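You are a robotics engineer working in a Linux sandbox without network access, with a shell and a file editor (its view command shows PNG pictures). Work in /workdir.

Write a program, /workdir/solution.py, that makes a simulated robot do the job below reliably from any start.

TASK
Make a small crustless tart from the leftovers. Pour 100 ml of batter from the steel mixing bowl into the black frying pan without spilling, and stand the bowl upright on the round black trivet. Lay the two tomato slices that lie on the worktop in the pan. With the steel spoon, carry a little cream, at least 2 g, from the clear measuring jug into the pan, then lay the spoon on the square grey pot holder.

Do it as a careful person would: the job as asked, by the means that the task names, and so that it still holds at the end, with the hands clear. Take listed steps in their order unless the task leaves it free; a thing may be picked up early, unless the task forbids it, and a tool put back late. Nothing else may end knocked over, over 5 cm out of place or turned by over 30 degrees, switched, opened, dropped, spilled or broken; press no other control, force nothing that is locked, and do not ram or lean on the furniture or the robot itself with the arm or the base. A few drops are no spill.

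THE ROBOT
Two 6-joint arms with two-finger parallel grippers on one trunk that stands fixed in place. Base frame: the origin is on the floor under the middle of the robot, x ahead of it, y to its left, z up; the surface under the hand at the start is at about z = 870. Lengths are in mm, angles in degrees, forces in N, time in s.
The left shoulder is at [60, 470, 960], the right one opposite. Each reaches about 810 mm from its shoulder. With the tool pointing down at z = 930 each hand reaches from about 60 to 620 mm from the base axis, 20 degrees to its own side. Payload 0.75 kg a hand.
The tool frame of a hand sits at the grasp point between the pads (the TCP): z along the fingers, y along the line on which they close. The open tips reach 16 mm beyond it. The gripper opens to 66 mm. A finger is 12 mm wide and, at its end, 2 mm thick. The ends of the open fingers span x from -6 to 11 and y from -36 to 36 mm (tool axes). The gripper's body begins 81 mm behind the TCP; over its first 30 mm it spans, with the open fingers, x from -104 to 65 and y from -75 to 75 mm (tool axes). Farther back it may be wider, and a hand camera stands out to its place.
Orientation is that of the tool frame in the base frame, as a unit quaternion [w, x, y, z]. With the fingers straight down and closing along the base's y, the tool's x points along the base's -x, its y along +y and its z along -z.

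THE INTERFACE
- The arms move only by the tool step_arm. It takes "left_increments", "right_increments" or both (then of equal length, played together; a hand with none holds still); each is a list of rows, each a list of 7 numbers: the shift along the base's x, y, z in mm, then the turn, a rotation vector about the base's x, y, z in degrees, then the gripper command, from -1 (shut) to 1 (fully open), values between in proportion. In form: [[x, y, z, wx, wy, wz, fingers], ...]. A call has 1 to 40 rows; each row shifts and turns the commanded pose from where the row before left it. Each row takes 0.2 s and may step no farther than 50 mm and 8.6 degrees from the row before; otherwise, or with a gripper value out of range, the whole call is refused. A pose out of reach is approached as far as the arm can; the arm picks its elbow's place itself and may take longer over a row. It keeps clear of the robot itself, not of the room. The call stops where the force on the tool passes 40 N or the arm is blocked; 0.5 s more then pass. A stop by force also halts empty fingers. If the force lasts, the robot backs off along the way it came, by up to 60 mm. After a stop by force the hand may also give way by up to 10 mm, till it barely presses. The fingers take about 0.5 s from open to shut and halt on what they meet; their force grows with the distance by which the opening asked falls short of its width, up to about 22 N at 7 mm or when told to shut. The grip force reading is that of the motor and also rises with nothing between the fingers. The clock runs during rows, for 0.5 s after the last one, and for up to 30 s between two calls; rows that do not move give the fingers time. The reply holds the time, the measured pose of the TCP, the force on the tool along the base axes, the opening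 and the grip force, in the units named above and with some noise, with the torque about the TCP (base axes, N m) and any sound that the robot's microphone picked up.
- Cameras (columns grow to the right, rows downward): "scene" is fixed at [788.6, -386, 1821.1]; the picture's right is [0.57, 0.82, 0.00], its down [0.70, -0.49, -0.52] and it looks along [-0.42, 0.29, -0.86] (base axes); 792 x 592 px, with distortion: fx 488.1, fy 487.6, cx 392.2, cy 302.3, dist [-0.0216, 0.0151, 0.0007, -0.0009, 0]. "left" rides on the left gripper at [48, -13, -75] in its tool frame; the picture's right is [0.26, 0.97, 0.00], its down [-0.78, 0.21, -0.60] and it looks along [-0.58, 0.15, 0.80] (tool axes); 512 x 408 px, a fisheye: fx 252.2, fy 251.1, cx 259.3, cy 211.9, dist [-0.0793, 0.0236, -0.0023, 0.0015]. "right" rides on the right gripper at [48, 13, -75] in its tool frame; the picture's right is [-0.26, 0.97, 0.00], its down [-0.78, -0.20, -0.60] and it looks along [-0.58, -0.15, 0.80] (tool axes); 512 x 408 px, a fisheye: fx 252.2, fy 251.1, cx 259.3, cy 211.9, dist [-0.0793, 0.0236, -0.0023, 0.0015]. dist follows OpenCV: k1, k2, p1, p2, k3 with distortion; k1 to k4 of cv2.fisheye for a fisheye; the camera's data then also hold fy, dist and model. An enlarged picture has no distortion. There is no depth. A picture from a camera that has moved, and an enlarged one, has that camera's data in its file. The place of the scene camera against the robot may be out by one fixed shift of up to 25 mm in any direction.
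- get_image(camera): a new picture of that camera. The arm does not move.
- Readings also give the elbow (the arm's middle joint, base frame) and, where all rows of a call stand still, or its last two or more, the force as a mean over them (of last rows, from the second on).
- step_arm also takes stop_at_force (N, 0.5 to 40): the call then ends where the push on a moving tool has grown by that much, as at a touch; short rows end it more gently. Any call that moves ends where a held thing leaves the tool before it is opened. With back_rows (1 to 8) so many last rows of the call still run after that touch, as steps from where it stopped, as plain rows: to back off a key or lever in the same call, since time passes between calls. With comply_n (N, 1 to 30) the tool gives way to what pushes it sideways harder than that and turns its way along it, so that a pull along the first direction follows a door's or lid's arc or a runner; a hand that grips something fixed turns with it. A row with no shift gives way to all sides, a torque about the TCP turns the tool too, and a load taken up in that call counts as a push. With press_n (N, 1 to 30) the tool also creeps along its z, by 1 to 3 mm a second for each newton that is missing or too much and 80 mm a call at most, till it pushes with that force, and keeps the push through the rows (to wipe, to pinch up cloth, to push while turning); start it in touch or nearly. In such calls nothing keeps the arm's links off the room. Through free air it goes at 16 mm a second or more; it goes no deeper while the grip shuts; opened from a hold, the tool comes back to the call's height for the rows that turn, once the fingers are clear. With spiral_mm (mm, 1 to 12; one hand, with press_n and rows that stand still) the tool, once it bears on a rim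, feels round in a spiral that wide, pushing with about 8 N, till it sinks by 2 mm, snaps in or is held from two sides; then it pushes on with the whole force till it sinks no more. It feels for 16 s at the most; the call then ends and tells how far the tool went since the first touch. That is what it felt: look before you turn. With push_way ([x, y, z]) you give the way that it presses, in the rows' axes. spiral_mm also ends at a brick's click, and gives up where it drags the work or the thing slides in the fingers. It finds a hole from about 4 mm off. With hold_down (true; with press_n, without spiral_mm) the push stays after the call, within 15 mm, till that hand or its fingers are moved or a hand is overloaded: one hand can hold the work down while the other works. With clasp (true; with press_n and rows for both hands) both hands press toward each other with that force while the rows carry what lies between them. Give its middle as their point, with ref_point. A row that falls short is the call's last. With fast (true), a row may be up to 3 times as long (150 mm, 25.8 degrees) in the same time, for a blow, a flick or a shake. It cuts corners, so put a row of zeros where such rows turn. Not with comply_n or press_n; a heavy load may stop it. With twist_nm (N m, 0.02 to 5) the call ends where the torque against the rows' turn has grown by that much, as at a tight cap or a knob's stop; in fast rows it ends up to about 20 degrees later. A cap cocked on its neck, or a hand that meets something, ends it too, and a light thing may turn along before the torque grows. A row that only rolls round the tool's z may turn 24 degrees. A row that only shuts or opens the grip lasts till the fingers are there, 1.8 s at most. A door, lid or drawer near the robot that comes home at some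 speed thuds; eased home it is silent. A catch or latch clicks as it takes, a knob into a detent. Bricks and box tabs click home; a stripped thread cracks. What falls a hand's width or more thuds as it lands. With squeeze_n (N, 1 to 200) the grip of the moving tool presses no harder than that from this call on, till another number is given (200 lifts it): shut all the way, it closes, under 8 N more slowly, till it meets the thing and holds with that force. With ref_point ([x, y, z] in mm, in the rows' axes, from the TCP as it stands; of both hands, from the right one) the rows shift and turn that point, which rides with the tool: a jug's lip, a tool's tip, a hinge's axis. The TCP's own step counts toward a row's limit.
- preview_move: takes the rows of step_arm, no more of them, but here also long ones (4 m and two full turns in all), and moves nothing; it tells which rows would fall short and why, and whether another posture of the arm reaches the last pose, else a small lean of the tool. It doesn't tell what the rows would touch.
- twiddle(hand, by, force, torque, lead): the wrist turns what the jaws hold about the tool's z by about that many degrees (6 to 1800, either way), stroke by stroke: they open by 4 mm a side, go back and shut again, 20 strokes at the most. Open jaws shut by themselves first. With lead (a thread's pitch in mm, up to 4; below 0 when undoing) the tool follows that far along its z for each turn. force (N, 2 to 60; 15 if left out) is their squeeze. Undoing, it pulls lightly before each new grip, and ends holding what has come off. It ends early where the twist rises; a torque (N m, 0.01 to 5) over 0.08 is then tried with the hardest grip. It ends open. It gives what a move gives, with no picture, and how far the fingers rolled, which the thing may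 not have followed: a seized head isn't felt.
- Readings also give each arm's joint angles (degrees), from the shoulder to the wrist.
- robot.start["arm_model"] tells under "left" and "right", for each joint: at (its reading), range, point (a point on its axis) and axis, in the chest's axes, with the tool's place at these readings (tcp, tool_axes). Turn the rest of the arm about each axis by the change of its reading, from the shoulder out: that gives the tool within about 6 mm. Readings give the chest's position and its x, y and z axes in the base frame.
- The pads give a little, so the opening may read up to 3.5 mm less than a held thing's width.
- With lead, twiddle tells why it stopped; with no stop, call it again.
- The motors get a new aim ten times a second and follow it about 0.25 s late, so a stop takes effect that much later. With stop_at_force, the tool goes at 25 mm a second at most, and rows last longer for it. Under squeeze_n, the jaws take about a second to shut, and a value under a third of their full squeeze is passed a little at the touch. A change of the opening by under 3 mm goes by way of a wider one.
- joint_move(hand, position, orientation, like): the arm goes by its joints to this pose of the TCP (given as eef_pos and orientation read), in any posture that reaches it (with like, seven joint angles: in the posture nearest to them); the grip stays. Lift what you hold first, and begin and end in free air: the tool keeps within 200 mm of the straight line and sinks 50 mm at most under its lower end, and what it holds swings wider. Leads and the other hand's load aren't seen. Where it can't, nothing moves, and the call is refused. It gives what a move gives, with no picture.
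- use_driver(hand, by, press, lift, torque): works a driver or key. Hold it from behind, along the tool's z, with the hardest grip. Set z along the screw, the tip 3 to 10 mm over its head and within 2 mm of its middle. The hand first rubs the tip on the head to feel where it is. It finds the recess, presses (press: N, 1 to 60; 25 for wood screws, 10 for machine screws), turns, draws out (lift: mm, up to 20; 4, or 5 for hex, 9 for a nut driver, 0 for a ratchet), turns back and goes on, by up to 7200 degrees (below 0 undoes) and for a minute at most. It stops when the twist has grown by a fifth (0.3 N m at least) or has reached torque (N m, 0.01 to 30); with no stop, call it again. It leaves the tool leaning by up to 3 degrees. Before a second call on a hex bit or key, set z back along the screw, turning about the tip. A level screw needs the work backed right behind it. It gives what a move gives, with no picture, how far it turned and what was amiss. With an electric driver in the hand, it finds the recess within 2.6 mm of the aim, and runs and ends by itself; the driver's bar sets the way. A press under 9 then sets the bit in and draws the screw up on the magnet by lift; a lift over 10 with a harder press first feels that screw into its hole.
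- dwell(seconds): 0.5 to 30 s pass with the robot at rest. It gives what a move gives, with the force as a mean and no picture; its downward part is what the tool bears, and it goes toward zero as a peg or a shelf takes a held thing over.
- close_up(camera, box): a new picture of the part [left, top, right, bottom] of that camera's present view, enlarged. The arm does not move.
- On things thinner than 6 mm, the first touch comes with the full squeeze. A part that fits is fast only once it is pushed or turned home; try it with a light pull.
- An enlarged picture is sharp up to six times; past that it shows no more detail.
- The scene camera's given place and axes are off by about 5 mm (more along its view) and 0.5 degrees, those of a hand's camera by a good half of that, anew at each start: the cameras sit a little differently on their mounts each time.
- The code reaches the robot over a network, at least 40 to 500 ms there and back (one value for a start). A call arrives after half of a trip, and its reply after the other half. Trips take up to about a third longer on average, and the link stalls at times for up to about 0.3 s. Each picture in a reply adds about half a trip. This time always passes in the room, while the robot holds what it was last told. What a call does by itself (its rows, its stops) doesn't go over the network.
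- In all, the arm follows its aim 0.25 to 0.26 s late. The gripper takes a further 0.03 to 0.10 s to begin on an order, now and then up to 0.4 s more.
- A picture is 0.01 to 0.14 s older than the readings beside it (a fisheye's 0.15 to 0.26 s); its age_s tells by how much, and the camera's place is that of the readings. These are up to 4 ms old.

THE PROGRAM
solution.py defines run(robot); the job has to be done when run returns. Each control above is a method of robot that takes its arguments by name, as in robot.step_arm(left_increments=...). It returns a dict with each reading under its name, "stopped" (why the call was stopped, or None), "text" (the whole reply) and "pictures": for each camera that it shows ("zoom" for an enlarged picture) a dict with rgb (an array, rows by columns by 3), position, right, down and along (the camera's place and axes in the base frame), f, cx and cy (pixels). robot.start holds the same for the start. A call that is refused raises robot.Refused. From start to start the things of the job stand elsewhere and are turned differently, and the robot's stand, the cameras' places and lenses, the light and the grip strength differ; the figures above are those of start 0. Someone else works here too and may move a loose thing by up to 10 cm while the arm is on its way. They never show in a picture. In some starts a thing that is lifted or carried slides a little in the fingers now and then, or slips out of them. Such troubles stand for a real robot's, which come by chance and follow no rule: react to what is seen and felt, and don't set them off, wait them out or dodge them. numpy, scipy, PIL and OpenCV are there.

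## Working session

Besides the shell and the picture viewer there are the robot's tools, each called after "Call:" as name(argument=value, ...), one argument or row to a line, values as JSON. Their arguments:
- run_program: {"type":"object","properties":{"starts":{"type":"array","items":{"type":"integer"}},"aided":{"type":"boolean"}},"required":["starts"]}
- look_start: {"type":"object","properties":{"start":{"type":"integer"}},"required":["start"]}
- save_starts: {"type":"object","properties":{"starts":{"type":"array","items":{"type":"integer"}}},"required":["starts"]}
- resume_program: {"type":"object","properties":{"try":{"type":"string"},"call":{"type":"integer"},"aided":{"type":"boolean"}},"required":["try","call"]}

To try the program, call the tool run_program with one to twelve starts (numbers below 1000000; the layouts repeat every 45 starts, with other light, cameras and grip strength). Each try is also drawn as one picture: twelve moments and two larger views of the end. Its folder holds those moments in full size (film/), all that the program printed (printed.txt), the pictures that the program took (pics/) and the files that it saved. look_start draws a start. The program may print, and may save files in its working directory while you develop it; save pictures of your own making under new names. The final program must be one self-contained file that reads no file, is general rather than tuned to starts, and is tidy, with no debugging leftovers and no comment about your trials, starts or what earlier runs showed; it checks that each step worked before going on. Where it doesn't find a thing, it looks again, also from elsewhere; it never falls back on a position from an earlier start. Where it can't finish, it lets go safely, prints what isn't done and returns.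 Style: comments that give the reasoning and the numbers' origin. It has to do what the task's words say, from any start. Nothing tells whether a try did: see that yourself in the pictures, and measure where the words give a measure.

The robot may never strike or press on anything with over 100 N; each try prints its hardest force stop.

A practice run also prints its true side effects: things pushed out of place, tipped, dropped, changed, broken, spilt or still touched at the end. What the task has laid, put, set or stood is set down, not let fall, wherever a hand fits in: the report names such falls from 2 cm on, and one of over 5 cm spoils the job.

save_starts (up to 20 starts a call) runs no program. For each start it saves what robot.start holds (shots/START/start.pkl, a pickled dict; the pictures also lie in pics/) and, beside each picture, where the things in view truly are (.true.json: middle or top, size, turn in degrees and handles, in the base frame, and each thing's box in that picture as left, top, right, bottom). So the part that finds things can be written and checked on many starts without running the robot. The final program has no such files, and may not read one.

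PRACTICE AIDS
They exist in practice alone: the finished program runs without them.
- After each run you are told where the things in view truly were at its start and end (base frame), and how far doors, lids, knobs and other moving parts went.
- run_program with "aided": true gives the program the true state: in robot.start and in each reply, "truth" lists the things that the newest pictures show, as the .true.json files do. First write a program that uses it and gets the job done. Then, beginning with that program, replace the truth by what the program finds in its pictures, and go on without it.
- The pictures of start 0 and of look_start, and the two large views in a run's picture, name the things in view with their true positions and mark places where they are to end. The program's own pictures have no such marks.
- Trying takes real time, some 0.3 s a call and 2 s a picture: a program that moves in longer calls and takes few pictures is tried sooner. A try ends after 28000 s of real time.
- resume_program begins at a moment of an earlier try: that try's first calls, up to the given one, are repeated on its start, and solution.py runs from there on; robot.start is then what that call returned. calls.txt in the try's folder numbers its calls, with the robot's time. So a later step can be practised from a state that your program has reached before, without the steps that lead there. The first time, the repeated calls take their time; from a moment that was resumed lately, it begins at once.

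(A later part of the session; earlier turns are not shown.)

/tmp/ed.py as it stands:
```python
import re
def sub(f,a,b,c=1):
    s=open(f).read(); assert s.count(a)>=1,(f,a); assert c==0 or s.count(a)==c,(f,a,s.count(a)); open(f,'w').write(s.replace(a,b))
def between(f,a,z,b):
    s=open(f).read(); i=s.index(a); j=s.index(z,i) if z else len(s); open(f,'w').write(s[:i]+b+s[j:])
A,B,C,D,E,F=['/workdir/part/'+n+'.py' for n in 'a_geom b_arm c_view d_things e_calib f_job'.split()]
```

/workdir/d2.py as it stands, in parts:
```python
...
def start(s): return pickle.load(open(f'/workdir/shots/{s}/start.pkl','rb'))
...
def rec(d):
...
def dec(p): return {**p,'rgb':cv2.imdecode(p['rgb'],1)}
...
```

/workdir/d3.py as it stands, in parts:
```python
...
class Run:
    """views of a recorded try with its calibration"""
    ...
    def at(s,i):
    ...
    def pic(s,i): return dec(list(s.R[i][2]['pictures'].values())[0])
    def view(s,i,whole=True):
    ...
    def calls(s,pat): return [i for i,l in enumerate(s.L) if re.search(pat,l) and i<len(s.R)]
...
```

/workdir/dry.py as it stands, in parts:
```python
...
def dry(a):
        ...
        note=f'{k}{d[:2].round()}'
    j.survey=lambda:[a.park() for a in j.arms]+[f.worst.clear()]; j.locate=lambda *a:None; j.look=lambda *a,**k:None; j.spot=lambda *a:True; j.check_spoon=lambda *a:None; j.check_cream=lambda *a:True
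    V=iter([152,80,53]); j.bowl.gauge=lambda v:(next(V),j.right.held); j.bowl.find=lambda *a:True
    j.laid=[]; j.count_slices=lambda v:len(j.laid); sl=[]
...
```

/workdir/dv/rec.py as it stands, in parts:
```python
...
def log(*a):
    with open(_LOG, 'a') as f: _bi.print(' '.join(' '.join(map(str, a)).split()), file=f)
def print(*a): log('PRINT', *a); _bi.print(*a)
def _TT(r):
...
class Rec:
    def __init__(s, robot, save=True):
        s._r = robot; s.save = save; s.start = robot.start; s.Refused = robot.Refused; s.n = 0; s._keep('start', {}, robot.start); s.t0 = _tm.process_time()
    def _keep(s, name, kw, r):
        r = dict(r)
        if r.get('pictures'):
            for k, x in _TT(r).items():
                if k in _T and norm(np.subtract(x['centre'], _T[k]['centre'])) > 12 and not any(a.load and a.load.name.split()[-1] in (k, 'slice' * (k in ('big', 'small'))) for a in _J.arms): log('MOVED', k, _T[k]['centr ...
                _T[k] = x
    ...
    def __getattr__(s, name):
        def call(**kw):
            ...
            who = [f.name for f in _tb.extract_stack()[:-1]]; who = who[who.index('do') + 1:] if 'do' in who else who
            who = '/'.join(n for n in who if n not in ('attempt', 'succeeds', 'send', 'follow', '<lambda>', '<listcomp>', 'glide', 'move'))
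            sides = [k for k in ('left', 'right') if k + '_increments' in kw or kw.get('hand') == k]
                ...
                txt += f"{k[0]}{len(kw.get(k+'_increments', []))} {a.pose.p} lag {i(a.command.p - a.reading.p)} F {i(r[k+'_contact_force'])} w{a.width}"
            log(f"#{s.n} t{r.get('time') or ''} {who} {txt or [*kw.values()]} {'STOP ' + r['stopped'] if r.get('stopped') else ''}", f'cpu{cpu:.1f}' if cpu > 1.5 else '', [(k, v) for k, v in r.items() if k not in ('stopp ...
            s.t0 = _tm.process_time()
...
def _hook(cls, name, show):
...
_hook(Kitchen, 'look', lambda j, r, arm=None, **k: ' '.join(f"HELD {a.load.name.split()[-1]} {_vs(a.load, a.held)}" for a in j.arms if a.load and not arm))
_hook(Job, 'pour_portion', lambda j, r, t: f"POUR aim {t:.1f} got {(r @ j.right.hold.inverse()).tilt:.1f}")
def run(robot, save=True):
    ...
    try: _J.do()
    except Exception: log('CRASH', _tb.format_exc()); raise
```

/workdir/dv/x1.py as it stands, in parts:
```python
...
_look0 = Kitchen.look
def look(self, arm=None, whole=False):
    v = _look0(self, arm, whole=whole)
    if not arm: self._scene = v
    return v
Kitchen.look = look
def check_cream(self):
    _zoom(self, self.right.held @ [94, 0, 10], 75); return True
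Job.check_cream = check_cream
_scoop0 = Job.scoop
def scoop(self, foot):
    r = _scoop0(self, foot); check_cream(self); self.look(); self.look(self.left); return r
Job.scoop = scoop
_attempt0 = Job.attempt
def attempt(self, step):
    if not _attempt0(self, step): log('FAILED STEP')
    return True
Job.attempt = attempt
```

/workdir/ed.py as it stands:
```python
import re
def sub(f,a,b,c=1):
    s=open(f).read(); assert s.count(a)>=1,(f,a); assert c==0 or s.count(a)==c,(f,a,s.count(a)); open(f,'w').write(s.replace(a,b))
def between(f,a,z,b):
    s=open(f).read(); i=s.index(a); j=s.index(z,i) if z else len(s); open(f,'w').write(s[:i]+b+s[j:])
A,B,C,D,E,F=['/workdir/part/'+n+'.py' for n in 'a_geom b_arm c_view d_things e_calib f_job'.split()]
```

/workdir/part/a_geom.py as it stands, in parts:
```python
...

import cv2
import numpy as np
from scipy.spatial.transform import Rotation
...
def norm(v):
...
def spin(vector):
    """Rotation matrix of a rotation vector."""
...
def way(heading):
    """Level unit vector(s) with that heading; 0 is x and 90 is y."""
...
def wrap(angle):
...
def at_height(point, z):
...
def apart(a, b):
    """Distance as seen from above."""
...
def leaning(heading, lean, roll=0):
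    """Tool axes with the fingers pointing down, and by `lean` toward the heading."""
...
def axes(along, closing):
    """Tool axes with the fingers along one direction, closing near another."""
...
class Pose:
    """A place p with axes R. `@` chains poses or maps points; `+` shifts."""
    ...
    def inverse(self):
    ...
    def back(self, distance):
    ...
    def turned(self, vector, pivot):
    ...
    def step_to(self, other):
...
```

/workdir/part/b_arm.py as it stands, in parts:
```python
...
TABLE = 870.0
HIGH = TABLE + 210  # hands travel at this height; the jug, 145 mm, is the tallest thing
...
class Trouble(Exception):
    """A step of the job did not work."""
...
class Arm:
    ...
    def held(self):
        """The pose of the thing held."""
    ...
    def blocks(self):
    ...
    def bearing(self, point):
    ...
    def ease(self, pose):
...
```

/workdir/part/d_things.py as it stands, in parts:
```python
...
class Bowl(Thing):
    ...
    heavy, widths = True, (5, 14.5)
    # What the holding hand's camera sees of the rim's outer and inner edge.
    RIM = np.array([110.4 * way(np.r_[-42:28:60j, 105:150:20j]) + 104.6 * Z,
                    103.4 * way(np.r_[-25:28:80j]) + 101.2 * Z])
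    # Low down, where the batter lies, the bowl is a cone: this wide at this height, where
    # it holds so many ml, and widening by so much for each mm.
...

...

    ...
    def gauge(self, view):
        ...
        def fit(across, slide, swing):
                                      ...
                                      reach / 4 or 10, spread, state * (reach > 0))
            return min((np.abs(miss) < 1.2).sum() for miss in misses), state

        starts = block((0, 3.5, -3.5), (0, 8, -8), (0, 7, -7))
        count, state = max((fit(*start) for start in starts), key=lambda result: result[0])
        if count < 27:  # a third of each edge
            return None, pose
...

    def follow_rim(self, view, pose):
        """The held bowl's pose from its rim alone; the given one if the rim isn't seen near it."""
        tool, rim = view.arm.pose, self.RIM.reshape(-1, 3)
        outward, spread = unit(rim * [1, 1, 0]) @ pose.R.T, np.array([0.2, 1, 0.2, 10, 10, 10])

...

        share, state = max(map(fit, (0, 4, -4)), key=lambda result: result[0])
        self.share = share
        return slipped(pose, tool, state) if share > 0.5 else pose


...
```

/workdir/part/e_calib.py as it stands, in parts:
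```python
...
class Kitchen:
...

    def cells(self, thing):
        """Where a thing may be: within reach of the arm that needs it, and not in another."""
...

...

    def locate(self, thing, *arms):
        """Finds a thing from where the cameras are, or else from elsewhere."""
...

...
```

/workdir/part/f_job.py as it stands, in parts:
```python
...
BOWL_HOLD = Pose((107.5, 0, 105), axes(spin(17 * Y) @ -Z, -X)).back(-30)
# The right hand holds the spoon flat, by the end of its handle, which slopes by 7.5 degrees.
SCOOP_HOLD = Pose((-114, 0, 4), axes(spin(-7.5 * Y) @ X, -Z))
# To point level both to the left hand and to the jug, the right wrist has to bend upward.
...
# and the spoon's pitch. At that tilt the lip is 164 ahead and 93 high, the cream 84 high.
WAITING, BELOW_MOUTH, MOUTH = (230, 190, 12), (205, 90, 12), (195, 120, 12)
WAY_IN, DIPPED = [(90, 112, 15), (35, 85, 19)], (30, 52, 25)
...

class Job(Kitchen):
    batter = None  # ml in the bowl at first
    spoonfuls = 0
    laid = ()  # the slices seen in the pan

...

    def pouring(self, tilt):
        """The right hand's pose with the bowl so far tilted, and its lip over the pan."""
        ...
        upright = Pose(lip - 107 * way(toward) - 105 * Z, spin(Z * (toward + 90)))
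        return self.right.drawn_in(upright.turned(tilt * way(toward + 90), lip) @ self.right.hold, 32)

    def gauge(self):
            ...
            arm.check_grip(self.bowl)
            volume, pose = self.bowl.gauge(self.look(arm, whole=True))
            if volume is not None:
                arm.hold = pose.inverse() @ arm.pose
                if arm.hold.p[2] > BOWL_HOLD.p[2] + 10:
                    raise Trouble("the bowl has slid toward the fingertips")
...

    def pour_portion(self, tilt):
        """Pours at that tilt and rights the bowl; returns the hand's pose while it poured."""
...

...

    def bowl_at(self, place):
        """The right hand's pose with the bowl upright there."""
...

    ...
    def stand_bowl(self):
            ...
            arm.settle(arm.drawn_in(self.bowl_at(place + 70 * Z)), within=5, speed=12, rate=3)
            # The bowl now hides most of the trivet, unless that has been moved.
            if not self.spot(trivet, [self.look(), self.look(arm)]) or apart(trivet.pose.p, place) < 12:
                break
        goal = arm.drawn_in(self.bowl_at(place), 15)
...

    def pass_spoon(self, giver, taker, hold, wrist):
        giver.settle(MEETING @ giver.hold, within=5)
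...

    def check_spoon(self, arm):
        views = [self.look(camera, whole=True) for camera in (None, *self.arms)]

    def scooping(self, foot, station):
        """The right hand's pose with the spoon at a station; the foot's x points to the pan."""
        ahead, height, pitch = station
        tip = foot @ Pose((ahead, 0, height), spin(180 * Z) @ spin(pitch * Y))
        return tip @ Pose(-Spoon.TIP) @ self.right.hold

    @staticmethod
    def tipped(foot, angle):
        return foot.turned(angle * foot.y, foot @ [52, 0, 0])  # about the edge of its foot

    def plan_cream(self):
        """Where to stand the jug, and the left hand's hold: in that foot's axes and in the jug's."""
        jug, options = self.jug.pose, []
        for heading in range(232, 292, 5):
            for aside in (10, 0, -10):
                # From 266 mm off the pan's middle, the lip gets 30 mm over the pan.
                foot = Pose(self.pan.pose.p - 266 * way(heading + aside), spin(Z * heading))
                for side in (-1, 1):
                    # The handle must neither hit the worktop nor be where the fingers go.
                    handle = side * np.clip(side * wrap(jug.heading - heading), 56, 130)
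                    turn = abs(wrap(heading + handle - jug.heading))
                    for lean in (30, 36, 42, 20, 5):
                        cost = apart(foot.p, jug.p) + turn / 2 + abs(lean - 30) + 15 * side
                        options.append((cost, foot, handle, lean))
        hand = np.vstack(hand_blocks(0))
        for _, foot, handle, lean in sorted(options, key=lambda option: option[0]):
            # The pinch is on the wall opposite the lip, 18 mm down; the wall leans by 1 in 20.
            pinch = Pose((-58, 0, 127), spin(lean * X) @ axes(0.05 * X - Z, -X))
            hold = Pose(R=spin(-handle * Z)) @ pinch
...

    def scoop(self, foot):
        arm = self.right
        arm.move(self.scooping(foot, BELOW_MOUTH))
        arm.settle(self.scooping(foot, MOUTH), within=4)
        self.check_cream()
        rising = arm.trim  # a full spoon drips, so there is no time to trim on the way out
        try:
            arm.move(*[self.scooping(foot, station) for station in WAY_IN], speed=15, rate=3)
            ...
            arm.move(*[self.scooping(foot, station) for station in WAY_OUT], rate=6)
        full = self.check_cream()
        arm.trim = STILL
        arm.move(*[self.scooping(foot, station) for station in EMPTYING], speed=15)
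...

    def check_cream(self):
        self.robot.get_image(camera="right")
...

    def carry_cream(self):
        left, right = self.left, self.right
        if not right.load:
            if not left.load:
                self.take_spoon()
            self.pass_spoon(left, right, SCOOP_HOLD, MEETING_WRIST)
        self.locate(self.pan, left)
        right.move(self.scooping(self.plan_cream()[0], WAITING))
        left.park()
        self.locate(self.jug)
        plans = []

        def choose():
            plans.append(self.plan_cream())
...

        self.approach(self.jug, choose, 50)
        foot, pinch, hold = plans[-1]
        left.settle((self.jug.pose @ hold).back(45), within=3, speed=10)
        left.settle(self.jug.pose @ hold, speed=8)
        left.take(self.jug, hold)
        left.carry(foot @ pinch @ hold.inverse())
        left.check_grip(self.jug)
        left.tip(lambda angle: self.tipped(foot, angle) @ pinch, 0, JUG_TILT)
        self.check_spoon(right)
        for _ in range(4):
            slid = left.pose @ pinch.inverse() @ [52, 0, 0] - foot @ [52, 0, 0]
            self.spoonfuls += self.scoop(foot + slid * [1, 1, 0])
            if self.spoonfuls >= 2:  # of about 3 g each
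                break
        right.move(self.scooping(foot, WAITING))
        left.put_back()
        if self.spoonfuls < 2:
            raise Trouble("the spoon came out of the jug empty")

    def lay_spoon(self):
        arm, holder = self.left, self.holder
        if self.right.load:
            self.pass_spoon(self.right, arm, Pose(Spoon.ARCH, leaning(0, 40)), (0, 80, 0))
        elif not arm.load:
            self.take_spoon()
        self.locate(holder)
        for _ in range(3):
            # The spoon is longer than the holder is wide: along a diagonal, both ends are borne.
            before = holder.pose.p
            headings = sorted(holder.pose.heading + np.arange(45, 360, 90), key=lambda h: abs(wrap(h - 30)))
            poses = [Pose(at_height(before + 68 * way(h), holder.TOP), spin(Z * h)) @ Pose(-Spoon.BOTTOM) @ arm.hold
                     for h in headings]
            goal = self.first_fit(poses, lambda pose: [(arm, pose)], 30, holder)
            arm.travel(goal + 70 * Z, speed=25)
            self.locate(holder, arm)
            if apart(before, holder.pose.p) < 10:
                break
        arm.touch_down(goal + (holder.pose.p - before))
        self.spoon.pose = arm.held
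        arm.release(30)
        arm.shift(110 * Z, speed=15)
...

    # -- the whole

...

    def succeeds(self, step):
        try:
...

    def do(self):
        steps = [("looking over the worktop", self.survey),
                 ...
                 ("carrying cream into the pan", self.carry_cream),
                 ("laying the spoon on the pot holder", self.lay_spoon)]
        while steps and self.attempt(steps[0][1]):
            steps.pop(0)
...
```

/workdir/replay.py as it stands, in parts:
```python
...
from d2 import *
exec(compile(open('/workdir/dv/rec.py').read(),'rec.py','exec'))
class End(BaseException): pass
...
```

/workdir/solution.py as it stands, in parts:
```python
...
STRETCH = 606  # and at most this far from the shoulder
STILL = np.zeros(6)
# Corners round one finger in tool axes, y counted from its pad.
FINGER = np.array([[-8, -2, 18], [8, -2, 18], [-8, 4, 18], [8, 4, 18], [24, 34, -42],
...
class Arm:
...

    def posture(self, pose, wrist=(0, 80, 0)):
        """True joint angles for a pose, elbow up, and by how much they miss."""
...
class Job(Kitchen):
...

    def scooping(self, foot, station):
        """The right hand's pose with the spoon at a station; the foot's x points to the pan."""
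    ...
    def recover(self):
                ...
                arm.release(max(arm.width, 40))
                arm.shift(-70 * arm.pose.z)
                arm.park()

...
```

```bash
cd /workdir; export OMP_NUM_THREADS=1; python - <<'E'
from ed import *
sub(D,'return min((np.abs(miss) < 1.2).sum() for miss in misses), state','return [(np.abs(miss) < 1.2).sum() for miss in misses], state')
sub(D,'''        count, state = max((fit(*start) for start in starts), key=lambda result: result[0])
        if count < 27:''','''        counts, state = max((fit(*start) for start in starts), key=lambda result: np.prod(result[0]))
        self.counts = counts
        if min(counts) < 27:''')
E
cat > t34.py <<'E'
from d3 import *
G=pickle.load(open('g.pkl','rb')); R0=Bowl.RIM; R1=R0.copy(); mode=sys.argv[1]
if mode=='near': R1[0]=110.4*way(np.r_[-42:28:80j])+104.6*Z
E=[];out=[];res=[]
for d,g in G.items():
    r=Run(d[5:]); J=r.J; a=J.right; a.hold=BOWL_HOLD; o=[]; bias=None; last=0
    for i,vol,p,R in g:
        w=[k for k in range(last,i) if r.R[k][0]=='dwell' and r.R[k][1]['seconds']==10]; last=i
        if w: r.at(w[0]); hand=a.pose
        v=r.view(i); Bowl.RIM=R0
        if bias: B=J.bowl.follow_rim(v,a.held@bias.inverse())
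        Bowl.RIM=R1; V,P=J.bowl.gauge(v); h=P.inverse()@a.pose; Bowl.RIM=R0
        if V is None: out.append((d[6:],'None')); continue
        if bias: E.append(h.step_to((B@bias).inverse()@a.pose)[3])
        if w and V<66: res.append([(hand@x.inverse()).tilt-np.interp(V,STAYING,TILTS) for x in (a.hold,h,(B@bias).inverse()@a.pose,B.inverse()@a.pose)])
        a.hold=h; bias=J.bowl.follow_rim(v,P).inverse()@P
        if abs(V-vol)>1.5: out.append((d[6:],round(vol),round(V),np.array(J.bowl.counts)))
print(mode,out,np.mean(E).round(2),np.std(E).round(2),len(res),np.mean(res,0)*100,np.std(res,0)*100,np.array(E))
E
python t34.py near & python t34.py far; wait
```

```text
near [] 0.04 0.45 20 [ 32.4 -36.6 -17.6   8.9] [ 33.3  91.2 109.9  91.7] [ 0.5 -0.6  0.2  0.1  0.6 -0.1 -0.3  0.2  0.5 -0.1 -0.1 -0.1 -0.2  0.1  0.1  0.3 -0.3  0.2  0.5 -1.2  0.1 -0.  -0.3  0.3  0.6 -0.7  0.1 -0.6  0.8 -0.2 -0.2 -0.1  0.7 -0.1  0.1 -0.8  0.7 -0.9  0.4
  0.1  0.7 -0.2  0.6  0.4  0.3 -0.5]
far [('43_start129', 152, 155, array([53, 48, 45])), ('44_start126', 152, 161, array([41, 53, 59]))] -0.0 0.48 20 [ 52.2 -18.4   0.9   5.8] [ 50.5  97.6 104.8  94.6] [ 0.6 -0.8 -0.1  0.2  0.8 -0.1 -0.7 -0.1  0.7 -0.1 -0.  -0.2 -0.4  0.  -1.1  1.   0.1 -0.3  0.  -0.7  0.2  0.1 -0.3 -0.1  0.7 -0.5  0.2 -0.6  0.4 -0.5  0.   0.2 -0.2 -0.1  0.2 -0.8  0.2 -0.6  0.8
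  0.2  0.9 -0.3  0.6  0.4  0.3 -0.4]
```

```bash
cd /workdir; export OMP_NUM_THREADS=1; cat > e2.py <<'E'
from ed import *
sub(D,'''    # What the holding hand's camera sees of the rim's outer and inner edge.
    RIM = np.array([110.4 * way(np.r_[-42:28:60j, 105:150:20j]) + 104.6 * Z,
                    103.4 * way(np.r_[-25:28:80j]) + 101.2 * Z])
''','''    # The holding hand's camera sees both edges of the rim by the fingers, and a bit farther round.
    RIM = np.array([110.4 * way(np.linspace(-42, 28, 80)) + 104.6 * Z,
                    103.4 * way(np.linspace(-25, 28, 80)) + 101.2 * Z])
    FAR_RIM = 110.4 * way(np.linspace(105, 150, 30)) + 104.6 * Z
''')
sub(D,'self.RIM.reshape(-1, 3)','np.vstack([*self.RIM, self.FAR_RIM])')
sub(D,'        self.counts = counts\n','')
sub(D,'        self.share = share\n','')
sub(D,'share > 0.5 else','share > 0.45 else')
# ---- kitchen
between(E,'    def look(self','    def cells','''    def look(self, arm=None, whole=False):
        """A view from a hand or the scene camera; unless whole, less the arms and their loads."""
        camera = arm.side if arm else "scene"
        if arm and not whole:  # its picture is a quarter of a second older than its pose
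            self.wait(0.5)
        reply = self.robot.get_image(camera=camera)
        self.readings.update(reply)
        view = View(reply["pictures"][camera], arm)
        self.correct(view)
        for other in self.arms:
            for corners in other.blocks() if other is not arm else []:
                view.hide(corners)
            if other.load:
                outline = other.load.outline[::4]
                view.hide(other.held @ np.vstack([1.08 * outline, outline * [0.7, 0.7, 0]]))
        if whole:
            view.clear = view.whole
        return view

    def look_closely(self, point):
        """An enlarged view round a point, from the scene camera."""
        picture = self.robot.start["pictures"]["scene"]
        size = np.array(picture["rgb"].shape[1::-1])
        middle = np.clip(View(picture).project(point), 50, size - 50)
        reply = self.robot.close_up(camera="scene", box=[int(n) for n in (*middle - 50, *middle + 50)])
        view = View(reply["pictures"]["zoom"])
        self.correct(view)
        return view

    def look_round(self, arm):
        other = self.left if arm is self.right else self.right
        views = []
        arm.rise()
        for lookout in LOOKOUTS if other.parked else LOOKOUTS[:4]:  # the last two are in the middle
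            arm.swing(arm.polar(*lookout))
            views.append(self.look(arm))
        arm.park()
        return views

''')
sub(E,'''    def locate(self''','''    def moved(self, thing, *arms):
        """Whether a thing is now seen elsewhere. If it has stayed, a hand may well hide it."""
        before = thing.pose.p
        return self.spot(thing, [self.look(a) for a in (None, *arms)]) and apart(thing.pose.p, before) > 12

    def locate(self''')
# ---- job
sub(F,'''which slopes by 7.5 degrees.
SCOOP_HOLD = Pose((-114, 0, 4), axes(spin(-7.5 * Y) @ X, -Z))''','''which then slopes by 3 degrees.
SCOOP_HOLD = Pose((-111, 0, 4), axes(spin(-3 * Y) @ X, -Z))''')
between(F,'WAITING, BELOW_MOUTH, MOUTH =','\n\nclass Job','''WAITING, BELOW_MOUTH, MOUTH = (235, 195, 10), (205, 100, 10), (195, 131, 10)
WAY_IN, DIPPED = [(85, 123, 13), (32, 95, 17)], (28, 58, 23)
WAY_OUT = [(42, 121, 10), (78, 131, 10), MOUTH]
EMPTYING = [(205, 95, 18), (205, 55, 33), (205, 42, 45)]
SPOONFULS = 3  # of 1 to 3 g each
''')
sub(F,'''    spoonfuls = 0
''','''    rim_error = None  # from the bowl's pose as its rim alone tells it to the gauged one
    spoonfuls = 0
''')
sub(F,'def pouring(self, tilt):','def pouring(self, tilt, hold=None):')
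sub(F,'''        return self.right.drawn_in(upright.turned(tilt * way(toward + 90), lip) @ self.right.hold, 32)''','''        bowl = upright.turned(tilt * way(toward + 90), lip)
        return self.right.drawn_in(bowl @ (hold or self.right.hold), 32)''')
sub(F,'''            volume, pose = self.bowl.gauge(self.look(arm, whole=True))
            if volume is not None:
                arm.hold = pose.inverse() @ arm.pose
''','''            view = self.look(arm, whole=True)
            volume, pose = self.bowl.gauge(view)
            if volume is not None:
                arm.hold = pose.inverse() @ arm.pose
                self.rim_error = self.bowl.follow_rim(view, pose).inverse() @ pose
''')
between(F,'    def pour_portion','    def bowl_at','''    def watch_bowl(self):
        """Notes how the tilted bowl sits; it settles in the fingers by up to 3 degrees."""
        arm, view = self.right, self.look(self.right, whole=True)
        pose = self.bowl.follow_rim(view, arm.held @ self.rim_error.inverse()) @ self.rim_error
        arm.check_grip(self.bowl)
        if abs(pose.tilt - arm.held.tilt) > 4:
            raise Trouble("the bowl has swung in the fingers")
        arm.hold = pose.inverse() @ arm.pose

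    def pour_portion(self, tilt):
        """Pours at that tilt and rights the bowl; returns the tilt that it truly got."""
        arm, ready = self.right, tilt - 19  # nothing flows yet
        arm.tipping = path = partial(self.pouring, hold=arm.hold)
        arm.move(*map(path, np.linspace(0, ready, 6)[1:]), speed=10, rate=3)
        self.locate(self.pan, self.left)
        arm.settle(path(ready), within=6, speed=10)
        self.watch_bowl()
        if apart(arm.held @ [0, -107, 105], self.pan.pose.p) > 85:
            raise Trouble("the bowl's lip can't be brought over the pan")
        arm.tip(path, ready, tilt, self.watch_bowl)
        self.wait(9)  # till the thick batter stops
        tilt = arm.held.tilt
        arm.untip()
        return tilt

    def pour_batter(self):
        self.take_bowl()
        # The bowl hides the pan from the other cameras, so the left hand watches it.
        self.locate(self.pan)
        self.left.swing(self.left.polar(-self.left.bearing(self.pan.pose.p), 330, 1150, 25))
        volume, error = self.gauge(), 0
        self.batter = self.batter or volume
        for _ in range(4):
            # Poured in one go, the batter covers the pan's floor evenly; in dribbles it doesn't.
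            # A degree is 10 ml, so the last few ml can't be dosed anyway.
            if self.batter - volume > BATTER - 6:
                print(f"Poured {self.batter - volume:.0f} ml of batter.")
                return
            tilt = self.pour_portion(np.interp(self.batter - BATTER, STAYING, TILTS) + error)
            volume = self.gauge()
            # It may have slipped only after the flow, so the guide is corrected with caution.
            error = np.clip(tilt - np.interp(volume, STAYING, TILTS), 0, error + 0.4)
        raise Trouble(f"only {self.batter - volume:.0f} ml came out")

''')
sub(F,'''            # The bowl now hides most of the trivet, unless that has been moved.
            if not self.spot(trivet, [self.look(), self.look(arm)]) or apart(trivet.pose.p, place) < 12:
''','''            if not self.moved(trivet, arm):
''')
between(F,'    def pass_spoon','    def scooping','''    def check_spoon(self, arm):
        """Notes how the spoon sits in that hand; returns how far its tip is from where it was."""
        # Held flat, it can swing sideways; held by its edges, it rather rolls.
        spread = (5, 3, 2, 2, 1.5, 20) if arm is self.right else (6, 2, 2, 15, 2, 1.5)
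        views, before = [self.look(camera, whole=True) for camera in (None, *self.arms)], arm.held
        pose, score = self.spoon.track(views, before, arm.hold.p, spread)
        if score < 0.15:
            pose, score = self.spoon.track(views, before, arm.hold.p, np.multiply(spread, 3))
        if score < 0.15:
            raise Trouble(f"the spoon is not seen in the {arm.side} hand")
        arm.hold = pose.inverse() @ arm.pose
        return norm(pose @ Spoon.TIP - before @ Spoon.TIP)

    def pass_spoon(self, giver, taker, hold, wrist):
        if (giver.held @ Spoon.TIP)[2] < TABLE + 170:  # first over the jug's height
            giver.ease(giver.drawn_in(Pose(at_height(giver.held.p, HIGH), spin(Z * giver.held.heading)
                                           @ spin(10 * Y)) @ giver.hold))
        giver.ease(MEETING @ giver.hold)
        giver.settle(MEETING @ giver.hold, within=5)
        taker.grip(43)
        taker.swing(taker.drawn_in((MEETING @ hold).back(70)), wrist)
        if self.check_spoon(giver) > 30:
            giver.settle(MEETING @ giver.hold, within=5, speed=10, rate=2)
            self.check_spoon(giver)
        taker.settle((giver.held @ hold).back(48), speed=10)
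        taker.settle(giver.held @ hold, speed=8)
        taker.take(self.spoon, hold)
        giver.release(43)
        giver.shift(-70 * giver.pose.z)

''')
sub(F,'''    def scoop(self, foot):
        arm = self.right
''','''    def scoop(self, foot):
        """Dips the spoon and empties it over the pan; returns whether cream was seen in it."""
        def whiteness():
            return self.spoon.whiteness(self.look_closely(arm.held @ Spoon.BOTTOM), arm.held)

        arm = self.right
''')
sub(F,'''        self.check_cream()
        rising''','''        empty = whiteness()
        rising''')
sub(F,'''        full = self.check_cream()
''','''        full = whiteness() > empty + 0.15  # a pool adds 0.3 or more
''')
between(F,'    def check_cream','        plans = []','''    def carry_cream(self):
        left, right = self.left, self.right
        if self.spoonfuls >= SPOONFULS:
            return
        if not right.load:
            if not left.load:
                self.locate(self.pan)
                self.take_spoon()
            self.pass_spoon(left, right, SCOOP_HOLD, MEETING_WRIST)
        right.ease(self.scooping(self.plan_cream()[0], WAITING))
        left.park()
        self.locate(self.jug)
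''')
between(F,'        self.approach(self.jug','    # -- the whole','''        self.approach(self.jug, choose, 50)
        if self.moved(self.pan, left, right):
            raise Trouble("the pan has been moved")
        foot, pinch, hold = plans[-1]
        left.settle((self.jug.pose @ hold).back(45), within=3, speed=10)
        left.settle(self.jug.pose @ hold, speed=8)
        left.take(self.jug, hold)
        left.carry(foot @ pinch @ hold.inverse())
        left.check_grip(self.jug)
        left.tip(lambda angle: self.tipped(foot, angle) @ pinch, 0, JUG_TILT)
        for _ in range(SPOONFULS + 1):
            if self.spoonfuls < SPOONFULS:
                self.check_spoon(right)
                left.check_grip(self.jug)
                slid = left.pose @ pinch.inverse() @ [52, 0, 0] - foot @ [52, 0, 0]
                self.spoonfuls += self.scoop(foot + slid * [1, 1, 0])
        left.put_back()  # meanwhile the spoon drains
        if self.spoonfuls < SPOONFULS:
            raise Trouble("the spoon came out of the jug empty")

    def lay_spoon(self):
        arm, holder = self.left, self.holder
        if self.right.load:
            self.locate(holder)
            self.pass_spoon(self.right, arm, Pose(Spoon.ARCH, leaning(0, 40)), (0, 80, 0))
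        elif not arm.load:
            self.take_spoon()
        for _ in range(3):
            # The spoon is longer than the holder is wide: along a diagonal, its bowl lies on a corner.
            before = holder.pose.p
            headings = sorted(holder.pose.heading + np.arange(45, 360, 90), key=lambda h: abs(wrap(h - 30)))
            poses = [Pose(at_height(before + 80 * way(h), holder.TOP), spin(Z * h)) @ Pose(-Spoon.BOTTOM) @ arm.hold
                     for h in headings]
            goal = self.first_fit(poses, lambda pose: [(arm, pose)], 30, holder)
            arm.travel(goal + 70 * Z, speed=25)
            if not self.moved(holder, arm):
                break
        arm.touch_down(goal + (holder.pose.p - before))
        self.spoon.pose = arm.held
        arm.release(30)
        arm.shift(110 * Z, speed=15)
        views = [self.look(arm)]
        arm.park()
        pose, score = self.spoon.track([*views, self.look()], self.spoon.pose, Spoon.ARCH, (8, 8, 2, 10, 2, 5))
        if score < 0.27 or apart(pose.p, holder.pose.p) > 55:
            raise Trouble("the spoon is not seen on the pot holder")

    def check_tart(self):
        self.locate(self.pan)
        if self.count_slices([self.look()]) < 2 and self.count_slices(self.look_round(self.left)) < 2:
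            raise Trouble("a slice is missing from the pan")

''')
sub(F,'''                self.check_spoon(right)
                left.check_grip''','''                left.check_grip''')
sub(F,'''        arm.move(self.scooping(foot, BELOW_MOUTH))
''','''        arm.move(self.scooping(foot, BELOW_MOUTH), rate=4)
        self.check_spoon(arm)
''')
between(F,'    def succeeds','    def do(self','''    def trouble_with(self, step):
        """Runs a step; returns what went wrong, if anything."""
        try:
            step()
        except (Trouble, self.robot.Refused) as trouble:
            print(f"Trouble: {trouble}.")
            return str(trouble)

    def attempt(self, step):
        """Runs a step again after trouble, unless the same trouble comes twice."""
        troubles = []
        for _ in range(4):
            trouble = self.trouble_with(step)
            if not trouble:
                return True
            if all(self.trouble_with(self.recover) for _ in range(3)) or trouble in troubles:
                break
            troubles.append(trouble)
        return False

''')
sub(F,'''self.lay_spoon)]
''','''self.lay_spoon),
                 ("seeing that the tart is whole", self.check_tart)]
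''')
sub(A,'import cv2\n','from functools import partial\n\nimport cv2\n')
sub('dry.py','j.check_spoon=lambda *a:None; j.check_cream=lambda *a:True','j.check_spoon=lambda *a:0; j.look_closely=lambda *a:0; W=iter(range(99)); j.spoon.whiteness=lambda *a:next(W); j.spoon.track=lambda v,p,*a:(p,1); j.bowl.follow_rim=lambda v,p:p')
sub('dry.py','[152,80,53]','[152,53]')
E
python e2.py; time python dry.py 0 "range(0,45,2)"
```

```text
0  346 ['r12@271/54/18', 'r12@181/54/-18', 'hd77 mv64 lean30 turn-69'] {'trouble_with/carry_cream/pass_spoon:spoon': 22} 
2  348 ['r12@270/54/18', 'r12@181/54/-18', 'hd87 mv18 lean30 turn-59'] {'trouble_with/carry_cream/pass_spoon:spoon': 22} 
4  348 ['r12@267/54/18', 'r12@178/55/-18', 'hd87 mv18 lean30 turn-59'] {'trouble_with/carry_cream/pass_spoon:spoon': 22} 
6  347 ['r12@267/54/18', 'r12@178/55/-18', 'hd77 mv64 lean30 turn-69'] {'trouble_with/carry_cream/pass_spoon:spoon': 22} 
8  349 ['r12@271/54/18', 'r12@181/54/-18', 'hd87 mv18 lean30 turn-59'] {'trouble_with/carry_cream/pass_spoon:spoon': 22} 
10  346 ['r12@271/54/18', 'r12@181/54/-18', 'hd77 mv64 lean30 turn-69'] {'trouble_with/carry_cream/pass_spoon:spoon': 22} 
12  345 ['r12@271/54/18', 'r12@181/54/-18', 'hd77 mv64 lean30 turn-69'] {'trouble_with/carry_cream/pass_spoon:spoon': 22} 
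14  339 ['r12@274/54/18', 'r12@184/54/-18', 'hd77 mv78 lean30 turn-0'] {'trouble_with/carry_cream/pass_spoon:spoon': 22} 
16  346 ['r12@270/54/18', 'r12@181/54/-18', 'hd77 mv64 lean30 turn-69'] {'trouble_with/carry_cream/pass_spoon:spoon': 22} 
18  346 ['r12@270/54/18', 'r12@181/54/-18', 'hd77 mv64 lean30 turn-69'] {'trouble_with/carry_cream/pass_spoon:spoon': 22} 
20  349 ['r22@175/47/-4', 'r17@244/62/20', 'hd77 mv64 lean36 turn-69'] {'trouble_with/carry_cream/pass_spoon:spoon': 22} 
22  347 ['r12@271/54/18', 'r12@181/54/-18', 'hd77 mv64 lean30 turn-69'] {'trouble_with/carry_cream/pass_spoon:spoon': 22} 
24  348 ['r22@264/47/5', 'r17@195/62/-20', 'hd77 mv64 lean36 turn-69'] {'trouble_with/carry_cream/pass_spoon:spoon': 22} 
26  346 ['r12@271/54/18', 'r12@181/54/-18', 'hd77 mv64 lean30 turn-69'] {'trouble_with/carry_cream/pass_spoon:spoon': 22} 
28  347 ['r12@274/54/18', 'r12@184/54/-18', 'hd77 mv64 lean30 turn-69'] {'trouble_with/carry_cream/pass_spoon:spoon': 22} 
30  347 ['r12@271/54/18', 'r12@181/54/-18', 'hd77 mv64 lean30 turn-69'] {'trouble_with/carry_cream/pass_spoon:spoon': 22} 
32  349 ['r12@271/54/18', 'r12@181/54/-18', 'hd82 mv41 lean30 turn-64'] {'trouble_with/carry_cream/pass_spoon:spoon': 22} 
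34  347 ['r12@271/54/18', 'r12@181/54/-18', 'hd82 mv41 lean30 turn-64'] {'trouble_with/carry_cream/pass_spoon:spoon': 22} 
36  354 ['r22@175/48/-4', 'r17@244/62/20', 'hd87 mv18 lean42 turn-59'] {'trouble_with/carry_cream/pass_spoon:spoon': 23, 'trouble_with/lay_spoon:q5': 7} 
38  348 ['r22@264/47/5', 'r17@195/62/-20', 'hd77 mv64 lean36 turn-69'] {'trouble_with/carry_cream/pass_spoon:spoon': 23} 
40  347 ['l12@182/61/18', 'r28@260/47/28', 'hd77 mv64 lean30 turn-69'] {'trouble_with/carry_cream/pass_spoon:spoon': 23} 
42  346 ['r12@267/54/18', 'r12@178/55/-18', 'hd77 mv64 lean30 turn-69'] {'trouble_with/carry_cream/pass_spoon:spoon': 22} 
44  347 ['r12@267/54/18', 'r12@178/55/-18', 'hd77 mv64 lean30 turn-69'] {'trouble_with/carry_cream/pass_spoon:spoon': 22} 
real	0m37.475s
user	1m9.501s
sys	0m0.296s
```

```bash
cd /workdir; export OMP_NUM_THREADS=1; cat > e3.py <<'E'
from ed import *
sub(F,'''    def check_spoon(self, arm):''','''    def check_spoon(self, arm, *others):''')
sub(F,'for camera in (None, *self.arms)], arm.held','for camera in (None, arm, *others)], arm.held')
sub(F,'''    def pass_spoon(self, giver, taker, hold, wrist):
''','''    def pass_spoon(self, giver):
        # The left wrist is at its stop from 80 mm above the spoon on.
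        taker, hold, wrist, gap = ((self.right, SCOOP_HOLD, MEETING_WRIST, 95) if giver is self.left
                                   else (self.left, Pose(Spoon.ARCH, leaning(0, 40)), DOWN_WRIST, 70))
''')
sub(F,'(MEETING @ hold).back(70)), wrist)','(MEETING @ hold).back(gap)), wrist)')
sub(F,'self.check_spoon(giver)','self.check_spoon(giver, taker)',2)
sub(F,'self.pass_spoon(left, right, SCOOP_HOLD, MEETING_WRIST)','self.pass_spoon(left)')
sub(F,'''        if self.right.load:
            self.locate(holder)
            self.pass_spoon(self.right, arm, Pose(Spoon.ARCH, leaning(0, 40)), (0, 80, 0))
''','''        if not (arm.load and holder.pose):
            self.locate(holder)
        if self.right.load:
            self.pass_spoon(self.right)
''')
sub(F,'''        if not right.load:
            if not left.load:''','''        if right.load and self.spoon_askew():
            self.pass_spoon(right)  # to take a new hold
        if not right.load:
            if not left.load:''')
sub(F,'''        self.check_spoon(arm)
''','''        self.check_spoon(arm)
        if self.spoon_askew():
            raise Trouble("the spoon has slipped in the fingers")
''')
sub(F,'''    def scooping(self''','''    def spoon_askew(self):
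        return norm(self.right.hold.step_to(SCOOP_HOLD)) > 20  # mm or degrees

    def scooping(self''')
sub(F,'''                arm.shift(-70 * arm.pose.z)
''','''                with suppress(Trouble):  # it may be that far back already
                    arm.shift(-70 * arm.pose.z)
''')
sub(A,'from functools','from contextlib import suppress\nfrom functools')
sub(B,'wrist=(0, 80, 0)','wrist=DOWN_WRIST',0)
sub(B,'STILL = np.zeros(6)\n','DOWN_WRIST = 0, 80, 0  # its joint angles, roughly, with the fingers pointing down\nSTILL = np.zeros(6)\n')
R='dv/rec.py'
sub(R,"x['centre'], x['yaw'], x['tilt'])","x['centre'], x.get('yaw'), x.get('tilt'))")
sub(R,"'attempt', 'succeeds',","'attempt', 'trouble_with', '<genexpr>',")
sub(R,'''            s.t0 = _tm.process_time()
            return r''','''            s.t0 = _tm.process_time()
            if _tm.time() - _START > _BUDGET: raise _Abort('watchdog')
            return r''')
sub(R,'''log(f"#{s.n} t{r.get('time') or ''} ''','''log(f"#{s.n} t{r.get('time') or ''}/{_tm.time() - _START:.0f} ''')
sub(R,"def print(*a): log('PRINT', *a); _bi.print(*a)","""class _Abort(BaseException): pass
_START, _BUDGET = _tm.time(), 2150
def print(*a):
    log('PRINT', *a); _bi.print(*a)
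    if 'not seen in the pan' in a[0]: raise _Abort('slice')""")
sub(R,"got {(r @ j.right.hold.inverse()).tilt:.1f}\")","""got {r:.1f}")
_hook(Job, 'watch_bowl', lambda j, r: f"WATCH tilt {j.right.held.tilt:.1f} slip{BOWL_HOLD.step_to(j.right.hold)}")
_hook(Spoon, 'track', lambda t, r, v, p, *a: f"TRACK {r[1]:.2f} {Pose().step_to(p.inverse() @ r[0])}")
_hook(Spoon, 'whiteness', lambda t, r, *a: f"WHITE {r:.2f}")""")
sub(R,"    except Exception: log(","    except _Abort as e: _bi.print('ABORT', e)\n    except Exception: log(")
E
python e3.py; python dry.py 0 "[0,3,20,36]"; python build.py dv/rec.py; python -m pyflakes solution.py 2>/dev/null; cat > t35.py <<'E'
# exercise the new picture code on recorded replies
from d3 import *
r=Run('044_start138'); J=r.J
class Rb:
    start={**r.R[0][2],'pictures':{k:dec(p) for k,p in r.R[0][2]['pictures'].items()}}; Refused=ValueError
    def dwell(s,seconds): return {}
    def get_image(s,camera): i=s.I[camera]; return {'pictures':{camera:r.pic(i)}}
    def close_up(s,camera,box): print(box,r.R[308][1],list(r.R[308][2]['pictures'])); return {'pictures':{'zoom':r.pic(308)}}
J.robot=rb=Rb(); a=J.right; a.load=J.spoon; a.hold=SCOOP_HOLD
r.at(297); rb.I=dict(scene=295,right=297,left=299); print(J.check_spoon(a),J.spoon_askew(),a.hold.step_to(SCOOP_HOLD))
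r.at(308); print(J.spoon.whiteness(J.look_closely(a.held@Spoon.BOTTOM),a.held))
r.at(271); J.pan.pose=Pose((586,-33,870)); rb.I=dict(scene=269,left=271,right=297); print(J.moved(J.pan,J.left,a),J.pan.pose.p)
i,k=r.calls('gauge/look.*right')[:2]; a.load=J.bowl; a.hold=BOWL_HOLD; a.settle=lambda *a,**k:0; r.at(i); rb.I=dict(right=i); print(J.gauge()); r.at(k); rb.I=dict(right=k); J.watch_bowl(); print(a.hold.step_to(BOWL_HOLD))
E
python t35.py; python replay.py 044_start138; tail -3 /tmp/replay.txt | cut -c1-200
```

```text
0  347 ['r12@271/54/18', 'r12@181/54/-18', 'hd77 mv64 lean30 turn-69'] {} 
3  338 ['r22@264/47/5', 'r17@195/62/-20', 'hd82 mv48 lean36 turn-0'] {'trouble_with/carry_cream:body': 15} 
20  350 ['r22@175/47/-4', 'r17@244/62/20', 'hd77 mv64 lean36 turn-69'] {} 
36  354 ['r22@175/48/-4', 'r17@244/62/20', 'hd87 mv18 lean42 turn-59'] {'trouble_with/lay_spoon:q5': 7} 
6.3694713697225165 False [ 2.7 -2.2 -1.7  0.   0.8 -0.1]
[424, 207, 524, 307] {'camera': 'scene', 'box': [426, 216, 507, 297]} ['zoom']
5.367301
False [585.8 -33.9 870. ]
155.37573802497332
[-3.6 -0.6  2.4 -1.5 -0.3 -1. ]
#59 t102.6/3 pour_batter/gauge/settle r25 [ 520.1 -146.1 1037.9] lag 3,6,7 F -23,-16,-14 w11.6
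#60 t106.4/3 pour_batter/gauge/wait [3]
END 61
```

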